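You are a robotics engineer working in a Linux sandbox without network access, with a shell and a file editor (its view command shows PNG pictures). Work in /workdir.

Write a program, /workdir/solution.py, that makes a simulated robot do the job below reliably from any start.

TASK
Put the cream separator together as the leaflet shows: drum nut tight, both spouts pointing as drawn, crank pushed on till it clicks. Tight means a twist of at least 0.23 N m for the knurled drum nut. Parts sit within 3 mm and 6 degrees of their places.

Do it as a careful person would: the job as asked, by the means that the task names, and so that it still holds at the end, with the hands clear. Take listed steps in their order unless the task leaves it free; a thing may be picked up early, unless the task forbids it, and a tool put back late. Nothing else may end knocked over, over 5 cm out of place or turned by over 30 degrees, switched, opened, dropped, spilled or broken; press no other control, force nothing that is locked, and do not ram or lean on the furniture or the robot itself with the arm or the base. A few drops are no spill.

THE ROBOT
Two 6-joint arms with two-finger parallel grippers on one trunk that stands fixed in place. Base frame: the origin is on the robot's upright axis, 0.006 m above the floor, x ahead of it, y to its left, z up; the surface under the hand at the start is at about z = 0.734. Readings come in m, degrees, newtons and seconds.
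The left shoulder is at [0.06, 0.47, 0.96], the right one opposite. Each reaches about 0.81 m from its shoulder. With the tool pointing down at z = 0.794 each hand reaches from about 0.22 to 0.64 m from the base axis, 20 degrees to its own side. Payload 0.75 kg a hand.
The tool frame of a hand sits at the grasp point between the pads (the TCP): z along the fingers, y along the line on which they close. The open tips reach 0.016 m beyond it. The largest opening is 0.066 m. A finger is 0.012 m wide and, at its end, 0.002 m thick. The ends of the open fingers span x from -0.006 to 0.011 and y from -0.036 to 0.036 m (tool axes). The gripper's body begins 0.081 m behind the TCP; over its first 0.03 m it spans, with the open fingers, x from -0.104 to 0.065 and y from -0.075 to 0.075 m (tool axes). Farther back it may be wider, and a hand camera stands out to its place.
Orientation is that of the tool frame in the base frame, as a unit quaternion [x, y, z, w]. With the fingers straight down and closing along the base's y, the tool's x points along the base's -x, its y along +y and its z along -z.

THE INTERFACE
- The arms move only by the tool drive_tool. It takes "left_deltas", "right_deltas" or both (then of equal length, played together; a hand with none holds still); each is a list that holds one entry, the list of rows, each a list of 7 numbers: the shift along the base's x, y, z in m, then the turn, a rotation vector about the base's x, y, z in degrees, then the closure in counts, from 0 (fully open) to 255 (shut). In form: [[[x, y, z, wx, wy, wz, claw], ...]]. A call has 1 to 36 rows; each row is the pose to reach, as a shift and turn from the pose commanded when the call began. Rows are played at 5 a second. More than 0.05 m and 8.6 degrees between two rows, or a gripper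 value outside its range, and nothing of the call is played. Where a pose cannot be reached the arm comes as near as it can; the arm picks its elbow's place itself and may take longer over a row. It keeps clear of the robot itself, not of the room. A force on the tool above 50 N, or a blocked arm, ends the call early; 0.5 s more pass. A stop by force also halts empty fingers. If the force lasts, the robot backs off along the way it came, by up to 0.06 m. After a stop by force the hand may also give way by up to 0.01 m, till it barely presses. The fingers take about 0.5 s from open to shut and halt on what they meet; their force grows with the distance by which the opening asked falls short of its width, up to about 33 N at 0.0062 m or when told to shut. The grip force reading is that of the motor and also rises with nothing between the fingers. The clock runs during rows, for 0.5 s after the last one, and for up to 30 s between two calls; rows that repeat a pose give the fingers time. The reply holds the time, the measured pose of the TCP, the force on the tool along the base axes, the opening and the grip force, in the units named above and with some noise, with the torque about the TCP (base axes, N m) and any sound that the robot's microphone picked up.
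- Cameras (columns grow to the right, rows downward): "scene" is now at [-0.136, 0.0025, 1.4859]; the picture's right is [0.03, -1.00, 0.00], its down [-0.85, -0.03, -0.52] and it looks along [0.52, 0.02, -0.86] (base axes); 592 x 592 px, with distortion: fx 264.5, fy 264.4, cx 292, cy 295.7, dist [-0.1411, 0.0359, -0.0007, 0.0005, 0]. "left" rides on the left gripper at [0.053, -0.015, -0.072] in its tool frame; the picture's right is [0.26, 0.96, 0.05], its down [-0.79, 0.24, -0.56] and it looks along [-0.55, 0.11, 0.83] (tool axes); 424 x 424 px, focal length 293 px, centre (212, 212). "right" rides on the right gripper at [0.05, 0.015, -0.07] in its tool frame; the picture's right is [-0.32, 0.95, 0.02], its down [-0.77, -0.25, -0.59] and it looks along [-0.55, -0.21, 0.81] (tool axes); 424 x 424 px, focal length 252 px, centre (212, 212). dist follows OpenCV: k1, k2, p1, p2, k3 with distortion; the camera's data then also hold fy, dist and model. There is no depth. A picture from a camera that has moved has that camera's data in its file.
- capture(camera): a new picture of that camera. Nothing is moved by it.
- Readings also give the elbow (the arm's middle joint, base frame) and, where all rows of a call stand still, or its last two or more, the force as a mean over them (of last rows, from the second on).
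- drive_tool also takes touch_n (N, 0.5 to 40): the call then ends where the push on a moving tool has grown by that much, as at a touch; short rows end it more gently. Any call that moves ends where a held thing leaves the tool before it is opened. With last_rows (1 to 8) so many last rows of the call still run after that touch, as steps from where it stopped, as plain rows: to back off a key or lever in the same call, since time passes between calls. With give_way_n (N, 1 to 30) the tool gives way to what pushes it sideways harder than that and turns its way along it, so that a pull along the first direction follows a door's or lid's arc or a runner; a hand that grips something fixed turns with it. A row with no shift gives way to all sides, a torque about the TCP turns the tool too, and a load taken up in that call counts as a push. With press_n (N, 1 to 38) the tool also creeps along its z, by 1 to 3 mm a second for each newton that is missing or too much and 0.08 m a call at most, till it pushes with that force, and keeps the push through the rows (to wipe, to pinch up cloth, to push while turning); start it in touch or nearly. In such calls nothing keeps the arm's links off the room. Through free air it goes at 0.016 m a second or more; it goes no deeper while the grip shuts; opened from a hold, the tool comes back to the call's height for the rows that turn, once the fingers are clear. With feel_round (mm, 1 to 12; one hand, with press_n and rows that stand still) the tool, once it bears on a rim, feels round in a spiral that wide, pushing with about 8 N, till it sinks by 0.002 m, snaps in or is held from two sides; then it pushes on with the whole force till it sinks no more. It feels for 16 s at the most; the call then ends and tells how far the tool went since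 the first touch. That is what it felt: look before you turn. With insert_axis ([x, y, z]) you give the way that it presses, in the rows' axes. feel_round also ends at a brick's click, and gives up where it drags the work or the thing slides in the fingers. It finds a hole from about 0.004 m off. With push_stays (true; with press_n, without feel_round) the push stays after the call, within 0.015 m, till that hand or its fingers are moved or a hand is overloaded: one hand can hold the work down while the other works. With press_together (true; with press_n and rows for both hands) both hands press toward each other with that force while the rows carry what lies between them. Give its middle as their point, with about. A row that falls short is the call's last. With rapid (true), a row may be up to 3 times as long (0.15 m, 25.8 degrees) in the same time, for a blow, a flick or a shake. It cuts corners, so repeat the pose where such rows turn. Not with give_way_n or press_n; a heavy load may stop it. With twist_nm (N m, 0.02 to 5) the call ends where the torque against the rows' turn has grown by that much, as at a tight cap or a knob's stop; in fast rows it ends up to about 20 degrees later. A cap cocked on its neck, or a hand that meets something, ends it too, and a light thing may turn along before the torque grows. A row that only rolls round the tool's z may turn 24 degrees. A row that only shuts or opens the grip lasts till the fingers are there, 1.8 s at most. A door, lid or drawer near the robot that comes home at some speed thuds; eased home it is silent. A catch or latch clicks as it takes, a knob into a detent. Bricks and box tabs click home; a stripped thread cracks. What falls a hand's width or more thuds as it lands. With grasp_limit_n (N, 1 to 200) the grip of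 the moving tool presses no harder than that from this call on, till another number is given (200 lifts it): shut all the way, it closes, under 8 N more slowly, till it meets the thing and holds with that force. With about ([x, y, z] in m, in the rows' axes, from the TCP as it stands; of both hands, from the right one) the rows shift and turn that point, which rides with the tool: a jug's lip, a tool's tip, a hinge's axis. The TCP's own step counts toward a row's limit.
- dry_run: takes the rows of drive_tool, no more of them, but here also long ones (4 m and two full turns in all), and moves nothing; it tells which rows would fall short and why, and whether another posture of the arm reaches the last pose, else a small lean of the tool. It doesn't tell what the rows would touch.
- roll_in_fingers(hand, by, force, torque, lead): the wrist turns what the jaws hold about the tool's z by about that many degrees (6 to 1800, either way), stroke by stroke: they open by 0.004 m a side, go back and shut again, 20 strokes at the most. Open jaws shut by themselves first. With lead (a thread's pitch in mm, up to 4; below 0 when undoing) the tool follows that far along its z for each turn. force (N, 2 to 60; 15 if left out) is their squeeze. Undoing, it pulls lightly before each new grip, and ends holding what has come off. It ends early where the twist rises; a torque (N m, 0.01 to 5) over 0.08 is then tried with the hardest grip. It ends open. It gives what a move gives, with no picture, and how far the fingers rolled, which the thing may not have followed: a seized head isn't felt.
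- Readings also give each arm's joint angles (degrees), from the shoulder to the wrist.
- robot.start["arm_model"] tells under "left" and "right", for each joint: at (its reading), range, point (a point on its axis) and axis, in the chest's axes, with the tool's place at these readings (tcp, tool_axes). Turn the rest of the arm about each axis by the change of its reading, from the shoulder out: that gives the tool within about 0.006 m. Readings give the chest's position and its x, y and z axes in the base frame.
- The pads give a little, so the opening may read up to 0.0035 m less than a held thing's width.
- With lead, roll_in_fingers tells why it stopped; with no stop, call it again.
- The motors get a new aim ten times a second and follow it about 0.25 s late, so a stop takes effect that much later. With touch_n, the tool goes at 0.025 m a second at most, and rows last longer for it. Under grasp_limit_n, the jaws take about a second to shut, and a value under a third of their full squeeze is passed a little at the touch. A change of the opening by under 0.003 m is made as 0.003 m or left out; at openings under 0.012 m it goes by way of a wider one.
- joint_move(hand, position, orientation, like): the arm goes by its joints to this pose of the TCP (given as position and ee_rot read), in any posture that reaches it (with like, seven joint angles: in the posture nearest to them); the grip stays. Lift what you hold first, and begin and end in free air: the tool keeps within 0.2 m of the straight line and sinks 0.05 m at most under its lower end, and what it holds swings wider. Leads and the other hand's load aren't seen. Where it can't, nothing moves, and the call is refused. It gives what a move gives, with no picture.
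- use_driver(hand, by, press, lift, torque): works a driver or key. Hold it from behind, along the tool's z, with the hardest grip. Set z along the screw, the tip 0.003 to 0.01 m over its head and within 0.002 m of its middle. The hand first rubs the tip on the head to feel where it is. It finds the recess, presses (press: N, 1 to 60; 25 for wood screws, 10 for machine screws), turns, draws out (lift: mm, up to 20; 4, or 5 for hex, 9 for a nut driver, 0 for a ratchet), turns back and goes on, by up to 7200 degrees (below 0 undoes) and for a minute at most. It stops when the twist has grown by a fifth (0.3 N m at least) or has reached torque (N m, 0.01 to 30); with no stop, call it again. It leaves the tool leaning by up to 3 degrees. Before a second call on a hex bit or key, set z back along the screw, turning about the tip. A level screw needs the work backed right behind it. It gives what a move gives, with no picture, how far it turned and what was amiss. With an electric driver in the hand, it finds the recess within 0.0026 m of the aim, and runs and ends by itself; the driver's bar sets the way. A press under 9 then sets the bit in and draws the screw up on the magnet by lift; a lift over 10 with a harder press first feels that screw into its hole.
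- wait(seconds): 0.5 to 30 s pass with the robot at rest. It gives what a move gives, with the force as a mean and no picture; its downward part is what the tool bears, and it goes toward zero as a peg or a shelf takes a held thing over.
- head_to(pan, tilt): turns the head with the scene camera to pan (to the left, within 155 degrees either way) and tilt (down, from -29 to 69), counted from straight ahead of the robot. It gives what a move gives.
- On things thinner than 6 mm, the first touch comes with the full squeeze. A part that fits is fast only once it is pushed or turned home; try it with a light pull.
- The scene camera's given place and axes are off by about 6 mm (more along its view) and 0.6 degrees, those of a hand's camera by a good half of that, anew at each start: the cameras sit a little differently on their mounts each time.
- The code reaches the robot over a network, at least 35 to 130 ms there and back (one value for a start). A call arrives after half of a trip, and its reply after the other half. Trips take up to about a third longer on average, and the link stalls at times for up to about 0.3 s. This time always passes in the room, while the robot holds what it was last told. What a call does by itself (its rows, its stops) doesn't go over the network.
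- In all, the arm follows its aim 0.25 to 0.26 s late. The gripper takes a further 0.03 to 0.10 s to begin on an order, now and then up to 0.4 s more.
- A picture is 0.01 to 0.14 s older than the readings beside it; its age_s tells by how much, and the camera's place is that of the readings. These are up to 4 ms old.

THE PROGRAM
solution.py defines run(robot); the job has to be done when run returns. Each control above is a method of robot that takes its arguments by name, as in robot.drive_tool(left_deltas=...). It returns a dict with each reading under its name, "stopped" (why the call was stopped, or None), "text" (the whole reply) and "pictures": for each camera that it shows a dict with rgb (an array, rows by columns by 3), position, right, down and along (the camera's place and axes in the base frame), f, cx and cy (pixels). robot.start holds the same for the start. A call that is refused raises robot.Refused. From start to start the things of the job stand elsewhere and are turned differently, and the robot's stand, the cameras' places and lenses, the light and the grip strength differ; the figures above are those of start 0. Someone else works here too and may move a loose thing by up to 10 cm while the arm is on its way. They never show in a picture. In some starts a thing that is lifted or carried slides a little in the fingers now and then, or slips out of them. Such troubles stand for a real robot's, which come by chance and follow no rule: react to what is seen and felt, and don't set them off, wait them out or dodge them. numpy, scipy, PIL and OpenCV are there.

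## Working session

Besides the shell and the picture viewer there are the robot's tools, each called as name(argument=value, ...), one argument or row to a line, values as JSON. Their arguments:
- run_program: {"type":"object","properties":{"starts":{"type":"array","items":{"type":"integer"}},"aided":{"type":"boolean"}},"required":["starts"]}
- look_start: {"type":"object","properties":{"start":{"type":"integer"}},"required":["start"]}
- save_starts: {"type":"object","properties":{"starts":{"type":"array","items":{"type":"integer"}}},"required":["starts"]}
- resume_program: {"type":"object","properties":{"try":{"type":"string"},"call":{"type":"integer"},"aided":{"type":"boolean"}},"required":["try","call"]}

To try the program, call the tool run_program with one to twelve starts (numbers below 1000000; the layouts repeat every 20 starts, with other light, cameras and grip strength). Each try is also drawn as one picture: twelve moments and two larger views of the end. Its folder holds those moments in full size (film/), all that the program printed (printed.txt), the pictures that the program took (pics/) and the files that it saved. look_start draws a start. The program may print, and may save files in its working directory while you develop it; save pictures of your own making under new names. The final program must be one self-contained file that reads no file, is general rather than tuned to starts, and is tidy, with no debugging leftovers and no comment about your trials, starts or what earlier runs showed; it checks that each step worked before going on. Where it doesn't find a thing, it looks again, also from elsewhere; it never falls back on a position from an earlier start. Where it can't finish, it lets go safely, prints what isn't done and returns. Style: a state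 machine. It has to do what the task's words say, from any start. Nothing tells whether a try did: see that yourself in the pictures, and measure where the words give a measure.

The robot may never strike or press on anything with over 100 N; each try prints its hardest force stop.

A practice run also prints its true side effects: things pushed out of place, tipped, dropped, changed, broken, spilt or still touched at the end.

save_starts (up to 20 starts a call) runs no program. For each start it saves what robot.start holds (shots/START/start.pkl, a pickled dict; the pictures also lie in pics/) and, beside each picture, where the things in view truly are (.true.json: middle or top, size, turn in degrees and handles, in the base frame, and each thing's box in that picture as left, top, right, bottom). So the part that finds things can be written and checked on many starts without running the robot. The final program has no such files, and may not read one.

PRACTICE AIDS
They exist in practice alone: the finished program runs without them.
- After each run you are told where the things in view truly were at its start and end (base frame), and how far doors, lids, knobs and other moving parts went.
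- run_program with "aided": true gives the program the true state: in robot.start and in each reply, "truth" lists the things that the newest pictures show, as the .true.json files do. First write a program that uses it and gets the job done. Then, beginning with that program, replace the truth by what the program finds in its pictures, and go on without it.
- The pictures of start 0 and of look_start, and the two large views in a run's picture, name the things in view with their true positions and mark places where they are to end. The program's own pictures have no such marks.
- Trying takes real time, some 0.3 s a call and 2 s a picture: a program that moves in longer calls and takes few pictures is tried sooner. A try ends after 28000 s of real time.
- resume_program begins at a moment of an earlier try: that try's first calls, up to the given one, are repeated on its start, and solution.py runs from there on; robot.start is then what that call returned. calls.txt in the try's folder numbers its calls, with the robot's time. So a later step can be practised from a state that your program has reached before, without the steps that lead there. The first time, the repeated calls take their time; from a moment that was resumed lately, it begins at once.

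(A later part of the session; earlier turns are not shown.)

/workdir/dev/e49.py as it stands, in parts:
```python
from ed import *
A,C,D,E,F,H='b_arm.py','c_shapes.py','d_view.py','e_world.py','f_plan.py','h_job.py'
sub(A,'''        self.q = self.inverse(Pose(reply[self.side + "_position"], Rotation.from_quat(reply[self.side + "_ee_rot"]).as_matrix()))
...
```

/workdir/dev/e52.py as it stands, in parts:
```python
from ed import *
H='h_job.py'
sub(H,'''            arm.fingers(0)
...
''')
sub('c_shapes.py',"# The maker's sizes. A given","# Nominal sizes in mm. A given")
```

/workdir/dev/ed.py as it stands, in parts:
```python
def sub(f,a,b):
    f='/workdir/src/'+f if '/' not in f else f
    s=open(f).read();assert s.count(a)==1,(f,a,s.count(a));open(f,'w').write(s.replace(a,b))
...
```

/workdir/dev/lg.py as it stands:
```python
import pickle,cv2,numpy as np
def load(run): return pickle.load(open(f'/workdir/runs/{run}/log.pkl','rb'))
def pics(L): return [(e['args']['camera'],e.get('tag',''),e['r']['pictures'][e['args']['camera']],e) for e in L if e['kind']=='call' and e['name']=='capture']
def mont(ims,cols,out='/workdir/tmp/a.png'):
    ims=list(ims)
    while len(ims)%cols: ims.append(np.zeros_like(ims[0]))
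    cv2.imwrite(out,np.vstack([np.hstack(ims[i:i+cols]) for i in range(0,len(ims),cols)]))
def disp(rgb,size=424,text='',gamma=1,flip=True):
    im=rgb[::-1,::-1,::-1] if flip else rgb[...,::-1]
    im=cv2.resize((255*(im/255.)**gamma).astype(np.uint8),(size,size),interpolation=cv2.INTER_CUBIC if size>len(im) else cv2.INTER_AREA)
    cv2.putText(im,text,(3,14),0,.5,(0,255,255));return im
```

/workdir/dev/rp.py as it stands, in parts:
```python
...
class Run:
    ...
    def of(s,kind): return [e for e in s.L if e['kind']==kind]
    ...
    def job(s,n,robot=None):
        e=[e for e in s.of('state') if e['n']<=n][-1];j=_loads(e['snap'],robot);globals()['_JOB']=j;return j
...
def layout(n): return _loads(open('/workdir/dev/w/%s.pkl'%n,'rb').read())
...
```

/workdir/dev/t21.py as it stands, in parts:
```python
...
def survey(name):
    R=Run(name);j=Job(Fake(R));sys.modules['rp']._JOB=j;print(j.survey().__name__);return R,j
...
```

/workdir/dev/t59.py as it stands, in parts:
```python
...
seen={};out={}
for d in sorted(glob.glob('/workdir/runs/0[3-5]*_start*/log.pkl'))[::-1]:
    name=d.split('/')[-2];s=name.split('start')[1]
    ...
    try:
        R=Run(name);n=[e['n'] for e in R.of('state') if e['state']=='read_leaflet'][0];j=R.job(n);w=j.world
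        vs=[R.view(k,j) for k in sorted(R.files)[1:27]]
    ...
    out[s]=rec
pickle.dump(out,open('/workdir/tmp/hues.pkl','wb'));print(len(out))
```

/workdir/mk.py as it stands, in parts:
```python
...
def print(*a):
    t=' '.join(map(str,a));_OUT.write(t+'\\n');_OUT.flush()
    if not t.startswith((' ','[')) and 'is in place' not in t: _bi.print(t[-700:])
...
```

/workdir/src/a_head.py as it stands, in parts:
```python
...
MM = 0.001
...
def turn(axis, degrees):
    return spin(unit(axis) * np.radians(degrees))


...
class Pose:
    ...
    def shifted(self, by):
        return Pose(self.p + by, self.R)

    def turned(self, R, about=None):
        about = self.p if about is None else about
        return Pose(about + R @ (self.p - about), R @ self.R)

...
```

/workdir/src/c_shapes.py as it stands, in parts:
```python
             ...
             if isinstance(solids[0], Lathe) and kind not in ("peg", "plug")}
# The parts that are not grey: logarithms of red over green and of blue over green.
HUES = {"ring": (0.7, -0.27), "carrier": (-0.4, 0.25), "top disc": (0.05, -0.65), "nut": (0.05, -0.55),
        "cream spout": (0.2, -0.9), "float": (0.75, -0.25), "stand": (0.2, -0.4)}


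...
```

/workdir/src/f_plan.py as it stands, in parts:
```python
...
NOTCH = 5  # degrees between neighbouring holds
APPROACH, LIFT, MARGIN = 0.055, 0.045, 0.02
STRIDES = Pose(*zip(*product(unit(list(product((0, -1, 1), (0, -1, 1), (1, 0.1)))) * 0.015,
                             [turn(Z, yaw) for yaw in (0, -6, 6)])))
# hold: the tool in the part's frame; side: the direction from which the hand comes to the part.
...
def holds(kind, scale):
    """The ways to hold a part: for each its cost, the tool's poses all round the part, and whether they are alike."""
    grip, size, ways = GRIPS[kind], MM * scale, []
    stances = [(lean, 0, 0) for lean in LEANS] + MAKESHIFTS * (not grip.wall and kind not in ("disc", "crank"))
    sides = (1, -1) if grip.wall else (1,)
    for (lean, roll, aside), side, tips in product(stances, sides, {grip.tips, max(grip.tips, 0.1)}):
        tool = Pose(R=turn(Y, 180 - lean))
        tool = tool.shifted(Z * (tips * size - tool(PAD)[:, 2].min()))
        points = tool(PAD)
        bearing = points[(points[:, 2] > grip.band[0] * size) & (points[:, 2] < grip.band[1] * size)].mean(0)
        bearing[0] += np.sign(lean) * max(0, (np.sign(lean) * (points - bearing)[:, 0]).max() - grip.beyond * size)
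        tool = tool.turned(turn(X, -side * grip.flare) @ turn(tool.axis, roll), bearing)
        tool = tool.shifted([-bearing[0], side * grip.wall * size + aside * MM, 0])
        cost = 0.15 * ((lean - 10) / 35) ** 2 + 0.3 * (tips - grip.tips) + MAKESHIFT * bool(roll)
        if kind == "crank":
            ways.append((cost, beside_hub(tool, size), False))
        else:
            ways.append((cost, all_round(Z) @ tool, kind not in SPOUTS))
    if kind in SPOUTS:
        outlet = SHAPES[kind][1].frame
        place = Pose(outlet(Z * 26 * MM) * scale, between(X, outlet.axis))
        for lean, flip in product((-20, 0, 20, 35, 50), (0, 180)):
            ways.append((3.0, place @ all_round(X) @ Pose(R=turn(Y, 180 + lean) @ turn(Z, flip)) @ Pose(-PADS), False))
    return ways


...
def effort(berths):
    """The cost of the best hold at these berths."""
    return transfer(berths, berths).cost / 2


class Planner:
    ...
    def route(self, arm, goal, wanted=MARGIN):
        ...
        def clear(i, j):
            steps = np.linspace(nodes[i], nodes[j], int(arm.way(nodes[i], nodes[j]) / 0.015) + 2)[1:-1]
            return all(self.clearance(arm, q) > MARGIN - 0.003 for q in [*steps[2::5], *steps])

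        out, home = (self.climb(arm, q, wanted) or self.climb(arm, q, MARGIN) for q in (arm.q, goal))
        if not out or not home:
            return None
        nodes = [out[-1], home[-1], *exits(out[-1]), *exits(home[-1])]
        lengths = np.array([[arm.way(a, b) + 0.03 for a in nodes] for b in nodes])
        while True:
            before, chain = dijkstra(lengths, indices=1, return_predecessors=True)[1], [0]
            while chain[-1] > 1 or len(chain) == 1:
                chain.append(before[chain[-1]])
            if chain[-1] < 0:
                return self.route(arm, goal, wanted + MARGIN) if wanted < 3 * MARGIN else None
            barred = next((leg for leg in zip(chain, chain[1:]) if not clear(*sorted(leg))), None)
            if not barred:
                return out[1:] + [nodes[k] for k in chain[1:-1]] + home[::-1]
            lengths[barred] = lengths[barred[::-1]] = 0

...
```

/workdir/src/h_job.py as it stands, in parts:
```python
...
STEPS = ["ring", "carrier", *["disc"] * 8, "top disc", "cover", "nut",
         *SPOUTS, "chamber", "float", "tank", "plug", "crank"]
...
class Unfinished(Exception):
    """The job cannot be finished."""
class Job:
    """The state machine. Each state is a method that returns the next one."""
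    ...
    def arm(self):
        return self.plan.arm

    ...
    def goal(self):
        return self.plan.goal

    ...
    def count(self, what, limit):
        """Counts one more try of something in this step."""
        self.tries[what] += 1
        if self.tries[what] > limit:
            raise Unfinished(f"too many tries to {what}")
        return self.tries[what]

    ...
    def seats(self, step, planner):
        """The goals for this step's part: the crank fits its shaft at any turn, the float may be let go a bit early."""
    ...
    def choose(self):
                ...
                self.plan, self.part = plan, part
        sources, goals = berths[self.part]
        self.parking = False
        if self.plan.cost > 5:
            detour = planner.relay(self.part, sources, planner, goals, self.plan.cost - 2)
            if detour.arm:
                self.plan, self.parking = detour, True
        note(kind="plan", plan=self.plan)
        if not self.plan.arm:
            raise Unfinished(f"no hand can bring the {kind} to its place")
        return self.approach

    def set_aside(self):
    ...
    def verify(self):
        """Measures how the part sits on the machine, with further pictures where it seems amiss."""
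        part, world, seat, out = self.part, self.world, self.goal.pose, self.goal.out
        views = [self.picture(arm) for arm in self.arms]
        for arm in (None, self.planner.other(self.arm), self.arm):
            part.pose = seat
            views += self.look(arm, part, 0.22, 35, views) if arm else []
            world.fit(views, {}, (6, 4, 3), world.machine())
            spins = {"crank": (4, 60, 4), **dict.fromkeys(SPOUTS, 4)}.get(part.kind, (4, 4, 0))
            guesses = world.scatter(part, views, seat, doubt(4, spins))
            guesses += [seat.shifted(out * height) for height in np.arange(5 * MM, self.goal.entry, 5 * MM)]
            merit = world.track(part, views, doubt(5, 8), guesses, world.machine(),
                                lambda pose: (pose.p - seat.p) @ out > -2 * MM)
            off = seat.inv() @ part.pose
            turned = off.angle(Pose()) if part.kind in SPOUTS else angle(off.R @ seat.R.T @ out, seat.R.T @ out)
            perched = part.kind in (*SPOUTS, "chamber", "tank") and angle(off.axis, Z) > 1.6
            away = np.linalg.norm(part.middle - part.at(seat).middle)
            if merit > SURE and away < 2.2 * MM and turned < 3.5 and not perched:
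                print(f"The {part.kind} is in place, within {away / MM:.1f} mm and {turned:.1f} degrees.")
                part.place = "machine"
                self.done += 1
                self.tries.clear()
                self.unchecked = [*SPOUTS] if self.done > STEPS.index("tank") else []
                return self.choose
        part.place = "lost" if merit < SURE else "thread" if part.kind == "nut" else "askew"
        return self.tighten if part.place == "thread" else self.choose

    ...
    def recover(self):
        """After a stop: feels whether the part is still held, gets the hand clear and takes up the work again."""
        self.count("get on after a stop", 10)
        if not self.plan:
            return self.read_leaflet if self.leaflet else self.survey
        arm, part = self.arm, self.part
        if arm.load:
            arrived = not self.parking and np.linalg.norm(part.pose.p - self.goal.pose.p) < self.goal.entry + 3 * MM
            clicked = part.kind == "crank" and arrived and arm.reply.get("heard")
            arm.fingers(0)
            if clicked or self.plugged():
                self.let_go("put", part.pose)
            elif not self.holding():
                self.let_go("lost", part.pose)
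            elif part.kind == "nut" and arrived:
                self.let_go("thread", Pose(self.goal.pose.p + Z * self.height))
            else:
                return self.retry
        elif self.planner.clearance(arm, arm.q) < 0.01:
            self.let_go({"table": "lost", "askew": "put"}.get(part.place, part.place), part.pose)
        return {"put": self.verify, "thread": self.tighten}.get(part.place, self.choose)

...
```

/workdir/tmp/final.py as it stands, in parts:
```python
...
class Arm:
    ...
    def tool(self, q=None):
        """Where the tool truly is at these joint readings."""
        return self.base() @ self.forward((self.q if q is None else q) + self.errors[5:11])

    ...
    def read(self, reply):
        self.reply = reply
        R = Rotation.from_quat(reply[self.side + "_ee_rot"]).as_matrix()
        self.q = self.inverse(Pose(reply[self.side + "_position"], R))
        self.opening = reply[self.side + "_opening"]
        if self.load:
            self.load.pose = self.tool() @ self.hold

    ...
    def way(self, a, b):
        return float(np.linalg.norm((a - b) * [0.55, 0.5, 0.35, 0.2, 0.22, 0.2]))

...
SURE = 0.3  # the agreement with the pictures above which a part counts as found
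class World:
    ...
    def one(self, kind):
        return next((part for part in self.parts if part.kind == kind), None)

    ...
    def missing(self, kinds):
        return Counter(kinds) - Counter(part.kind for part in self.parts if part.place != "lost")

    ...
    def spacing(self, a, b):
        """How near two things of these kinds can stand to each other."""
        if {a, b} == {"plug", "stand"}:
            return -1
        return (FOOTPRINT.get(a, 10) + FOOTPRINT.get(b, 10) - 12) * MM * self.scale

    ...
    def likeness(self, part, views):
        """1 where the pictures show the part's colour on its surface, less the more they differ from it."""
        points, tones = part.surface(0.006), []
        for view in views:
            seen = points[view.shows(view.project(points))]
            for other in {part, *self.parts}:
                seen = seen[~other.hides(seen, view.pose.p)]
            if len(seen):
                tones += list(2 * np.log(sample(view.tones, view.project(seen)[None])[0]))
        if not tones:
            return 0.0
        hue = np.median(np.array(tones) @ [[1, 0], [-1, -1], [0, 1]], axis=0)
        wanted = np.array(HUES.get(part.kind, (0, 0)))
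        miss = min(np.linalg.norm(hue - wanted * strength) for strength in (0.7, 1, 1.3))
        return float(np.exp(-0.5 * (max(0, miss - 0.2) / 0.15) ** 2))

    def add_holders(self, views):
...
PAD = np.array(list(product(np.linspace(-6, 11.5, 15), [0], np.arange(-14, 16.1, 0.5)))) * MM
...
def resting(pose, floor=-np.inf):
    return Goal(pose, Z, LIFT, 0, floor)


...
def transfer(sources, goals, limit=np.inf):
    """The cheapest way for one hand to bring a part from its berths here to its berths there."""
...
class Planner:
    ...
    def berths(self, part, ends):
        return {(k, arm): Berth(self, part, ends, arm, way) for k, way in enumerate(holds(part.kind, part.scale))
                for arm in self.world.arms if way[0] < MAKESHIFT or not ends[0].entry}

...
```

View /workdir/tmp/a.png

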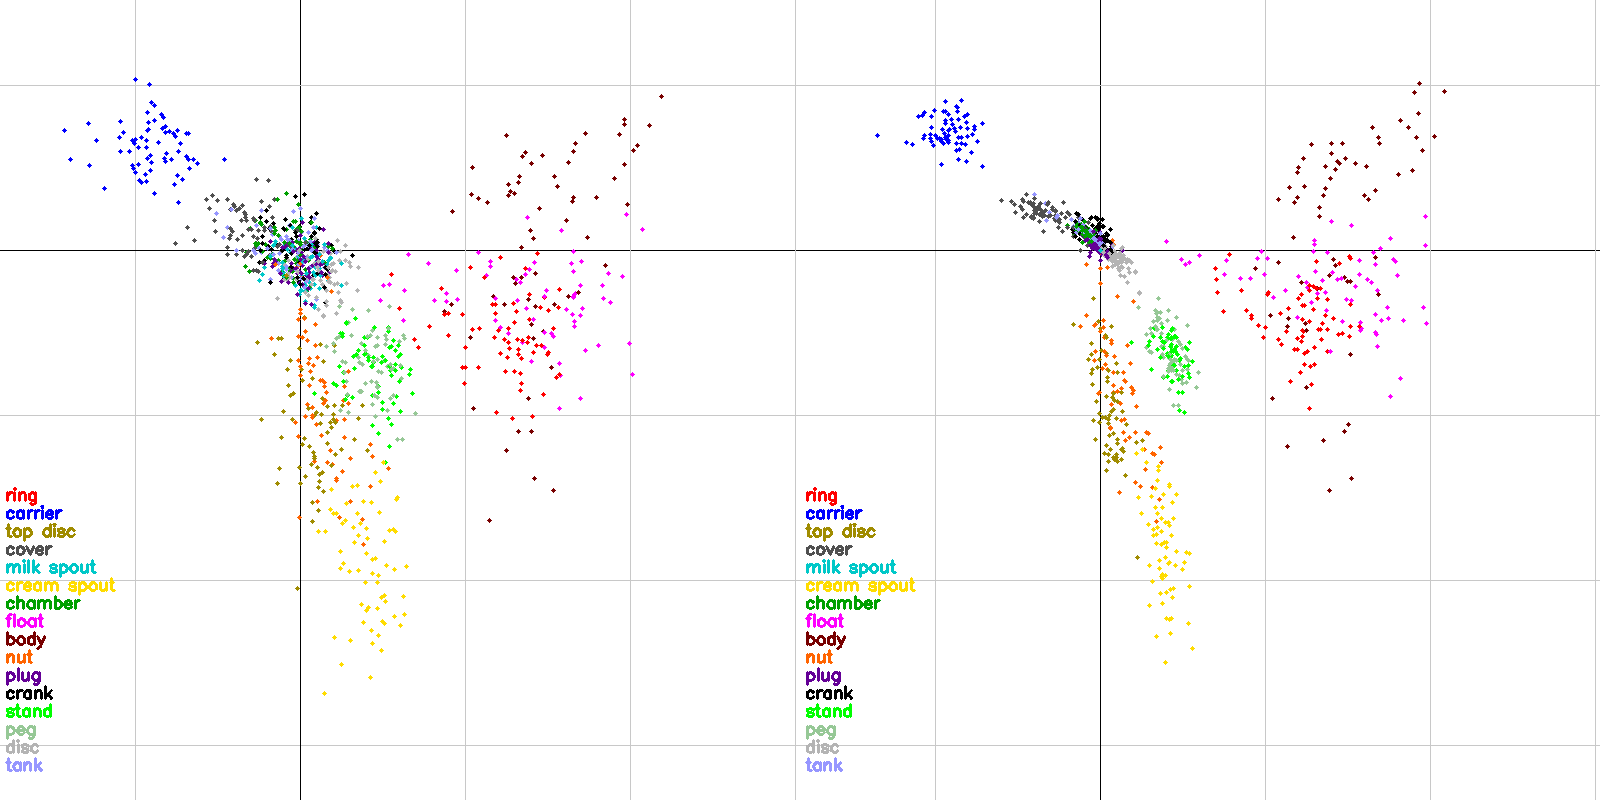

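```bash
cd /workdir/dev && cat ed.py && cat t27.py && cat > e53.py <<'E'
from ed import *
sub('c_shapes','''# The parts that are not grey: logarithms of red over green and of blue over green.
HUES = {"ring": (0.7, -0.27), "carrier": (-0.4, 0.25), "top disc": (0.05, -0.65), "nut": (0.05, -0.55),
        "cream spout": (0.2, -0.9), "float": (0.75, -0.25), "stand": (0.2, -0.4)}
''','''# Colours: the ranges of the logarithms of red over green and of blue over green.
GREY, BRASS = ((-0.18, 0.18), (-0.2, 0.18)), ((-0.15, 0.28), (-1.1, -0.2))
HUES = {"ring": ((0.4, 1.3), (-0.65, 0.15)), "carrier": ((-1, -0.2), (0.1, 0.7)), "top disc": BRASS, "nut": BRASS,
        "cover": ((-0.3, 0.15), (-0.18, 0.2)), "cream spout": ((-0.05, 0.45), (-1.8, -0.55)),
        "float": ((0.45, 1.4), (-0.65, 0.25)), "stand": ((0.05, 0.4), (-0.7, -0.12))}
''')
sub('e_world','''        wanted = np.array(HUES.get(part.kind, (0, 0)))
        miss = min(np.linalg.norm(hue - wanted * strength) for strength in (0.7, 1, 1.3))
        return float(np.exp(-0.5 * (max(0, miss - 0.2) / 0.15) ** 2))
''','''        miss = hue - np.clip(hue, *np.transpose(HUES.get(part.kind, GREY)))
        return float(np.exp(-0.5 * miss @ miss / 0.15 ** 2))
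''')
E
python e53.py; cat > t61.py <<'E'
from t21 import *
import io,contextlib
names={}
for d in sorted(glob.glob('/workdir/runs/0[3-5]*_start*/log.pkl'))[::-1]:
    name=d.split('/')[-2];s=name.split('start')[1]
    if s in pickle.load(open('/workdir/tmp/hues.pkl','rb')) and '[0] SURVEY' in open(d[:-7]+'out.txt').read(): names.setdefault(s,name)
for name in list(names.values())[int(sys.argv[1])::2]:
    f=io.StringIO()
    try:
        with contextlib.redirect_stdout(f): R,j=survey(name)
    except Exception as e: print(name,repr(e));continue
    old=R.job([e['n'] for e in R.of('state') if e['state']=='read_leaflet'][0]).world
    last={}
    for m in re.finditer(r'find ([a-z ]+) ([-\d ]+)',f.getvalue()):
        if m[1]!='disc' or 'disc' not in last: last[m[1]]=m[2].split()[7:9] if m[1]=='disc' else m[2].split()[:2]
    diff=[p.kind for p in j.world.parts if min([np.linalg.norm(p.pose.p-o.pose.p) for o in old.parts if o.kind==p.kind],default=9)>.004]
    print(name[9:],' '.join(k[:3]+'/'.join(v) for k,v in last.items() if int(v[0])<55 or len(v)>1 and int(v[0])-int(v[1])<25),'DIFF' if diff else '',*diff,*j.world.missing(STEPS),flush=True)
E
(python t61.py 0 > ../tmp/s0.txt 2>&1 &); (python t61.py 1 > ../tmp/s1.txt 2>&1 &)
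```

```text
def sub(f,a,b):
    f='/workdir/src/'+f if '/' not in f else f
    s=open(f).read();assert s.count(a)==1,(f,a,s.count(a));open(f,'w').write(s.replace(a,b))
def cut(f,a,b,new):
    f='/workdir/src/'+f if '/' not in f else f
    s=open(f).read();assert s.count(a)==1,(f,a,s.count(a));i=s.index(a);j=s.index(b,i+1) if b else len(s);open(f,'w').write(s[:i]+new+s[j:])
"""offline feasibility of the whole job through the state machine's own choices: t27.py LAYOUT..."""
from rp import *
import rp,io,contextlib
def simulate(j,verbose=False):
    j.dues={};out=[];rp._G['_JOB']=j
    while j.done<len(STEPS):
        t0=time.process_time()
        try:
            with contextlib.redirect_stdout(io.StringIO()):
                s=j.choose;early=False
                while s.__name__ in('choose','set_aside'): early=s.__name__=='set_aside';s=s()
        except Unfinished as e:
            out.append('FAIL %s%s'%(STEPS[j.done],' (tries)' if 'tries' in str(e) else ' src %.1f'%effort(j.planner.berths(j.part,[resting(j.part.pose)]))));j.part=[p for p in j.world.parts if p.kind==STEPS[j.done] and p.place=='table'][0];j.part.pose=j.seats(j.done,j.planner)[0].pose;j.part.place='machine';j.done+=1;j.tries.clear();continue
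        t=time.process_time()-t0;p=j.part;P=j.planner;a=j.arm;tool=p.pose@j.plan.hold
        if j.plan.cost>5 or j.parking or t>10: out.append('%s%s %.1f%s%s'%(p.kind[:5],'@%d'%j.done if early else '>' if j.parking else '',j.plan.cost,'m'*bool(abs(j.plan.hold.R[2,1])>.05 and not GRIPS[p.kind].wall),' %.0fs'%t if t>10 else ''))
        p.pose=j.goal.pose;j.dues.pop(p,None)
        if not j.parking: p.place='machine';j.done+=1;j.tries.clear()
    return out
if __name__=='__main__':
  for n in sys.argv[1:]:
    j=layout(n);t0=time.process_time();w=j.world
    if not w.one('plug'): w.parts.append(w.laid('plug',w.one('stand').pose.p))
    out=simulate(j);print(n,'%.0fs'%(time.process_time()-t0),', '.join(out),flush=True)Traceback (most recent call last):
  File "/workdir/dev/e53.py", line 2, in <module>
    sub('c_shapes','''# The parts that are not grey: logarithms of red over green and of blue over green.
    ~~~^^^^^^^^^^^^^^^^^^^^^^^^^^^^^^^^^^^^^^^^^^^^^^^^^^^^^^^^^^^^^^^^^^^^^^^^^^^^^^^^^^^^^^^^^^^^^^^^^^
    HUES = {"ring": (0.7, -0.27), "carrier": (-0.4, 0.25), "top disc": (0.05, -0.65), "nut": (0.05, -0.55),
    ^^^^^^^^^^^^^^^^^^^^^^^^^^^^^^^^^^^^^^^^^^^^^^^^^^^^^^^^^^^^^^^^^^^^^^^^^^^^^^^^^^^^^^^^^^^^^^^^^^^^^^^
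    ...<5 lines>...
            "float": ((0.45, 1.4), (-0.65, 0.25)), "stand": ((0.05, 0.4), (-0.7, -0.12))}
            ^^^^^^^^^^^^^^^^^^^^^^^^^^^^^^^^^^^^^^^^^^^^^^^^^^^^^^^^^^^^^^^^^^^^^^^^^^^^^
    ''')
    ^^^^
  File "/workdir/dev/ed.py", line 3, in sub
    s=open(f).read();assert s.count(a)==1,(f,a,s.count(a));open(f,'w').write(s.replace(a,b))
      ~~~~^^^
FileNotFoundError: [Errno 2] No such file or directory: '/workdir/src/c_shapes'
```

```bash
cd /workdir/dev && pkill -f "python t61.py"; sed -i "s/'c_shapes'/'c_shapes.py'/; s/'e_world'/'e_world.py'/" e53.py && python e53.py && echo ok
```

```text
ok
```

```bash
cd /workdir/dev && grep -c GREY ../src/c_shapes.py; (python t61.py 0 > ../tmp/s0.txt 2>&1 & python t61.py 1 > ../tmp/s1.txt 2>&1; wait); cat ../tmp/s0.txt ../tmp/s1.txt
```

```text
1
Still running in the background as job /tmp/bash_jobs.1000/6be9d64c95b3 (pid 13695).
```

```bash
cd /workdir/dev && cat > t62.py <<'E'
"""can a perched ring be gripped again?"""
from t27 import *
rng=np.random.default_rng(1)
for n in sorted(int(f[2:-4]) for f in glob.glob('w/*.pkl'))[::2]:
    j=layout(n);w=j.world;P=j.planner;r=w.one('ring');seats=j.seats(0,P);out=[]
    goals=P.berths(r,seats)
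    for t in range(6):
        d=turn(Z,rng.uniform(0,360))@X;tilt=(0,2,4)[t%3];s=w.scale
        r.pose=seats[0].pose.shifted(d*.002+Z*(.005*s+rng.normal()*.0004));r.pose=r.pose.turned(turn(np.cross(Z,d),tilt),r.pose.p-d*.031);r.place='askew'
        p=transfer(P.berths(r,[resting(r.pose)]),goals);out.append('%.1f'%p.cost+(' t%.1f'%(p.hold(PAD)[:,2].min()*1e3) if p.arm else ''))
    print(n,out,flush=True)
E
echo
```

```text
(no output)
```

```bash
cd /workdir; cat tmp/s0.txt tmp/s1.txt; ps aux | grep t61 | head; free -m
```

```text
rss 90
315 dis52/46 sta81/73 DIFF float
256 rin51/6 dis48/47 plu38/34 sta64/52 
238238 cha70/51 dis38/32 top57/41 plu59/48 sta67/4229229 cha66/50 dis49/28 plu62/49 sta65/6226226 dis51/26 top48/19 plu57/41 sta61/4223223 cha71/47 dis56/45 plu53/3221221 cha69/52 dis56/37 
239 dis50/37 sta77/5235235 rin70/49 dis60/4233 cha66/50233 cha66/50 top57/3231 cha63/55231 cha63/55 dis46/40 plu61/45 sta70/4227227 cha70/59 dis53/31 sta71/51 
rss 90
311 cha66/52 dis48/39 top56/46 plu62/55 sta67/54 
244 cha59/42 dis54/35 top57/47 plu53/51 sta61/49 
237 cha60/41 dis50/37 top47/38 plu54/36 sta61/44 
228 cha62/43 plu60/39 sta68/49 
225 rin73/49 dis51/28 plu60/48 sta71/52 
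222 dis53/17 top45/34 nut51/35 plu45/37 sta63/49 2220 top52/2 sta66/50 2236 cha56/37 dis56/50 plu67/57 sta70/65 2234 dis47/12 cov48/19 plu59/40 2232 dis59/46 plu52/46 sta67/65 2230 cha70/46 dis55/36 plu53/46 sta60/59 224 cha55/48 dis54/41 top59/45 plu55/55 sta64/50 
agent    13980  0.0  0.0   4320  2656 ?        S    07:22   0:00 grep t61
               total        used        free      shared  buff/cache   available
Mem:            3984        1499        1930          13         809        2485
Swap:              0           0           0
```

```bash
kill 13661 13663 13699 13700; cd /workdir/dev; cat > t63.py <<'E'
"""how near did false candidates come to winning? (from the logs)"""
from rp import *
def report(name,finds,w):
    true={}
    for e in finds:
        for m,xy in e['tried']:
            for p in w.parts:
                if p.kind==e['what'] and np.linalg.norm(p.pose.p[:2]-xy)<.012: true[p]=max(true.get(p,0),m)
    out=set()
    for e in finds:
        own=min([m for p,m in true.items() if p.kind==e['what']],default=0)
        for m,xy in e['tried']:
            there=[p for p in true if np.linalg.norm(p.pose.p[:2]-xy)<max(.012,w.spacing(p.kind,e['what']))]
            if any(p.kind==e['what'] for p in there): continue
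            guard=max([own]+[true[p] for p in there if w.spacing(p.kind,e['what'])>0])
            if m>guard-.14 and m>.25: out.add('%s %d(own %d) on %s'%(e['what'],m*100,own*100,'/'.join('%s %d'%(p.kind,true[p]*100) for p in there) or '~'+min(w.parts,key=lambda p:np.linalg.norm(p.pose.p[:2]-xy)).kind))
    print(name,sorted(out),'weak',[(p.kind,int(m*100)) for p,m in true.items() if m<.46],flush=True)
if __name__=='__main__':
  seen=set()
  for d in sorted(glob.glob('/workdir/runs/0[45]*_start*/log.pkl'))[::-1]:
    name=d.split('/')[-2];s=name.split('start')[1]
    if s in seen or '[0] SURVEY' not in open(d[:-7]+'out.txt').read(): continue
    seen.add(s);R=Run(name);n=[e['n'] for e in R.of('state') if e['state']=='read_leaflet'][0]
    report(name,[e for e in R.of('find') if e['n']<=n],R.job(n).world)
E
python t63.py; python t62.py
```

```text
050_start315 ['float 27(own 0) on ~disc', 'float 31(own 0) on ~disc'] weak []
050_start311 [] weak []
048_start256 [] weak [('plug', 38)]
048_start244 [] weak []
047_start238 [] weak [('disc', 38)]
047_start237 ['disc 37(own 50) on top disc 47'] weak []
047_start229 [] weak []
047_start228 [] weak []
047_start226 ['stand 49(own 61) on top disc 48'] weak []
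047_start225 [] weak []
047_start223 [] weak []
047_start222 [] weak [('top disc', 45), ('plug', 45)]
047_start221 [] weak []
047_start220 [] weak []
045_start239 [] weak []
045_start236 [] weak []
045_start235 [] weak []
045_start234 [] weak []
045_start233 [] weak []
045_start232 [] weak []
045_start231 [] weak []
045_start230 ['stand 59(own 60) on top disc 66'] weak []
045_start227 [] weak []
045_start224 ['plug 55(own 55) on stand 64'] weak []
0 ['3.8 t0.1', 'inf', '4.2 t0.1', '3.9 t0.1', '4.1 t0.1', '4.2 t0.1']
2 ['3.9 t0.1', '4.1 t0.1', 'inf', '3.9 t0.1', '4.4 t0.1', '4.2 t0.1']
4 ['inf', '4.8 t0.1', '5.0 t0.1', 'inf', '4.0 t0.1', '4.4 t0.1']
7 ['inf', '4.4 t0.1', 'inf', '4.5 t0.1', '4.4 t0.1', 'inf']
9 ['3.9 t0.1', 'inf', 'inf', 'inf', '4.5 t0.1', 'inf']
11 ['4.0 t0.1', 'inf', 'inf', '3.8 t0.1', '4.4 t0.1', 'inf']
15 ['3.9 t0.1', '4.2 t0.1', 'inf', '4.1 t0.1', '4.3 t0.1', 'inf']
17 ['4.0 t0.1', '4.3 t0.1', '4.3 t0.1', '4.0 t0.1', '4.3 t0.1', 'inf']
19 ['4.1 t0.1', '4.2 t0.1', '4.2 t0.1', '4.0 t0.1', '4.2 t0.1', 'inf']
```

```bash
cd /workdir/dev && cat > e54.py <<'E'
from ed import *
sub('f_plan.py','''    for (lean, roll, aside), side, tips in product(stances, sides, {grip.tips, max(grip.tips, 0.1)}):
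''','''    for (lean, roll, aside), side, tips in product(stances, sides, {max(grip.tips, low) for low in (-99, 0.1, 1.3)}):
''')
sub('f_plan.py','''APPROACH, LIFT, MARGIN = 0.055, 0.045, 0.02
''','''APPROACH, LIFT, MARGIN = 0.055, 0.045, 0.02
OVERHEAD = 0.15  # the height over the table at which a hand clears the loose things wherever they stand
''')
sub('f_plan.py','''        lengths = np.array([[arm.way(a, b) + 0.03 for a in nodes] for b in nodes])
''','''        lengths = np.array([[arm.way(a, b) + 0.03 for a in nodes] for b in nodes])
        if not arm.load:
            places = np.array([arm.tool(q).p for q in nodes])
            depths = np.maximum(0, self.world.table + OVERHEAD - places[:, 2])
            lengths += 40 * np.maximum.outer(depths, depths) * cdist(places[:, :2], places[:, :2])
''')
sub('h_job.py','''        if not self.plan.arm:
            raise Unfinished(f"no hand can bring the {kind} to its place")
        return self.approach
''','''        if self.plan.arm:
            return self.approach
        self.count(f"find a way for the {kind}", 2)
        return self.search
''')
sub('h_job.py','''            if merit > SURE and away < 2.2 * MM and turned < 3.5 and not perched:
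''','''            good, fair = away < 2.2 * MM and turned < 3.5 and not perched, away < 3 * MM and turned < 6
            if fair and not good and arm is self.arm:  # that will do where no hand could set it better
                good = effort(self.planner.berths(part, [resting(part.pose)])) == np.inf
            if merit > SURE and good:
''')
sub('h_job.py','''        if not self.plan:
            return self.read_leaflet if self.leaflet else self.survey
''','''        if not (self.plan and self.arm):
            return self.choose if self.bearings else self.read_leaflet if self.leaflet else self.survey
''')
E
python e54.py; python t62.py
```

```text
0 ['3.8 t0.1', '4.5 t1.4', '4.2 t0.1', '3.9 t0.1', '4.1 t0.1', '4.2 t0.1']
2 ['3.9 t0.1', '4.1 t0.1', '4.7 t1.3', '3.9 t0.1', '4.4 t0.1', '4.2 t0.1']
4 ['4.5 t1.2', '4.6 t1.2', '4.8 t1.2', '4.4 t1.2', '4.0 t0.1', '4.4 t0.1']
7 ['4.5 t1.2', '4.4 t0.1', '5.0 t1.2', '4.4 t1.2', '4.4 t0.1', '4.9 t1.2']
9 ['3.9 t0.1', '4.8 t1.2', '4.9 t1.2', '4.4 t1.2', '4.5 t0.1', '4.8 t1.2']
11 ['4.0 t0.1', '4.7 t1.3', '4.7 t1.3', '3.8 t0.1', '4.4 t0.1', '4.7 t1.3']
15 ['3.9 t0.1', '4.2 t0.1', '4.8 t1.2', '4.1 t0.1', '4.3 t0.1', '4.9 t1.2']
17 ['4.0 t0.1', '4.3 t0.1', '4.3 t0.1', '4.0 t0.1', '4.3 t0.1', '4.9 t1.3']
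19 ['4.1 t0.1', '4.2 t0.1', '4.2 t0.1', '4.0 t0.1', '4.2 t0.1', '4.7 t1.3']
```

```bash
cd /workdir; cat dev/t40.py; cd dev; python t40.py 2>&1 | cut -c1-200 | tail -30; cat ../runs/049_start3{07,13,14}/printed.txt | grep -v "in place" | cut -c1-150
```

```text
import glob,re,sys
for f in sorted(glob.glob('/workdir/runs/0%s_start*/out.txt'%sys.argv[1])):
    for l in open(f):
        m=re.match(r'\[(\d+)\] ([A-Z_]+) \d+ (.*?)  ',l)
        if m: st=m.groups()
        if l.startswith('   plan'): plan=l.strip()[:30]
        if 'left the tool' in l and not l.startswith(' '): print(f.split('/')[3],st,plan,l[:36])
Traceback (most recent call last):
  File "/workdir/dev/t40.py", line 2, in <module>
    for f in sorted(glob.glob('/workdir/runs/0%s_start*/out.txt'%sys.argv[1])):
                                                                 ~~~~~~~~^^^
IndexError: list index out of range
carry: stopped in row 10 (right hand): the held thing left the tool; the commanded pose is now the measured one
The separator is put together.
lift: stopped in row 9 (left hand): the held thing left the tool; the commanded pose is now the measured one
grasp: the fingers have missed the top disc
The separator is put together.
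lift: stopped in row 7 (left hand): the held thing left the tool; the commanded pose is now the measured one
The separator is put together.
```

```bash
cd /workdir/dev; python t40.py '[2-5]?' 2>&1 | cut -c1-200 | tail -30; grep -l "left the tool" ../runs/*/printed.txt | wc -l
```

```text
027_start3 ('545', 'CARRY', 'nut') plan 0.80 left lean 35 q [-52. carry: stopped in row 7 (left hand):
027_start9 ('485', 'CARRY', 'nut') plan 0.53 left lean 25 q [-67. carry: stopped in row 6 (left hand):
028_start107 ('476', 'LIFT', 'nut') plan 4.14 right lean 55 q [ 52 lift: stopped in row 6 (right hand):
028_start111 ('807', 'LIFT', 'tank') plan 0.16 right lean 17 q [ 23 lift: stopped in row 7 (right hand):
028_start117 ('516', 'TIGHTEN', 'nut') plan 0.63 right lean 35 q [ 59 tighten: stopped in row 17 (right ha
028_start117 ('715', 'TIGHTEN', 'nut') plan 0.63 right lean 35 q [ 59 tighten: stopped in row 22 (right ha
029_start210 ('71', 'CARRY', 'ring') plan 3.02 right lean 49 q [  3 carry: stopped in row 6 (right hand)
029_start213 ('406', 'CARRY', 'top disc') plan 16.70 left lean 42 q [-27 carry: stopped in row 11 (left hand)
029_start213 ('521', 'TIGHTEN', 'nut') plan 0.40 left lean 15 q [-58. tighten: stopped in row 16 (left han
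029_start214 ('455', 'LIFT', 'top disc') plan 0.42 left lean 35 q [-14. lift: stopped in row 6 (left hand): 
029_start219 ('677', 'LIFT', 'milk spout') plan 4.98 left lean 55 q [ -9. lift: stopped in row 7 (left hand): 
037_start203 ('676', 'CARRY', 'milk spout') plan 4.23 right lean 61 q [ 46 carry: stopped in row 7 (right hand)
037_start205 ('77', 'LIFT', 'ring') plan 2.33 right lean 42 q [ 54 lift: stopped in row 9 (right hand):
037_start205 ('445', 'LIFT', 'top disc') plan 0.24 left lean 15 q [  13 lift: stopped in row 6 (left hand): 
037_start205 ('729', 'CARRY', 'cream spout') plan 0.48 right lean 25 q [ 42 carry: stopped in row 6 (right hand)
037_start205 ('752', 'CARRY', 'cream spout') plan 0.33 right lean 15 q [ 40 carry: stopped in row 8 (right hand)
037_start206 ('607', 'LIFT', 'cream spout') plan 2.02 left lean 42 q [ -49 lift: stopped in row 9 (left hand): 
037_start208 ('639', 'CARRY', 'milk spout') plan 0.97 right lean 49 q [ 45 carry: stopped in row 3 (right hand)
045_start224 ('487', 'TIGHTEN', 'nut') plan 0.59 right lean 25 q [ 61 tighten: stopped in row 6 (right han
045_start236 ('485', 'CARRY', 'cover') plan 0.15 left lean 35 q [-65. carry: stopped in row 7 (left hand):
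047_start220 ('656', 'LIFT', 'milk spout') plan 0.75 right lean 25 q [ 26 lift: stopped in row 9 (right hand):
047_start228 ('413', 'CARRY', 'top disc') plan 0.33 left lean 35 q [ 10. carry: stopped in row 9 (left hand):
047_start228 ('675', 'CARRY', 'milk spout') plan 0.96 right lean 49 q [ 45 carry: stopped in row 7 (right hand)
047_start228 ('763', 'LIFT', 'cream spout') plan 0.69 left lean 15 q [-18. lift: stopped in row 9 (left hand): 
21
```

```bash
cd /workdir && cat > tmp/x.py <<'E'
_lower=Job.lower
def lower(self):
    if self.part.kind=='ring' and not self.parking and not getattr(self,'forced',0):
        self.forced=1;real=self.plan;d=turn(Z,(self.world.scale*1e6)%360)@X*.0027
        self.plan=real._replace(goal=real.goal._replace(pose=real.goal.pose.shifted(d)));print('forced',d*1e3)
        try: return _lower(self)
        finally: self.plan=real
    return _lower(self)
Job.lower=lower
E
./mk.py -x tmp/x.py
```

```text
(no output)
```

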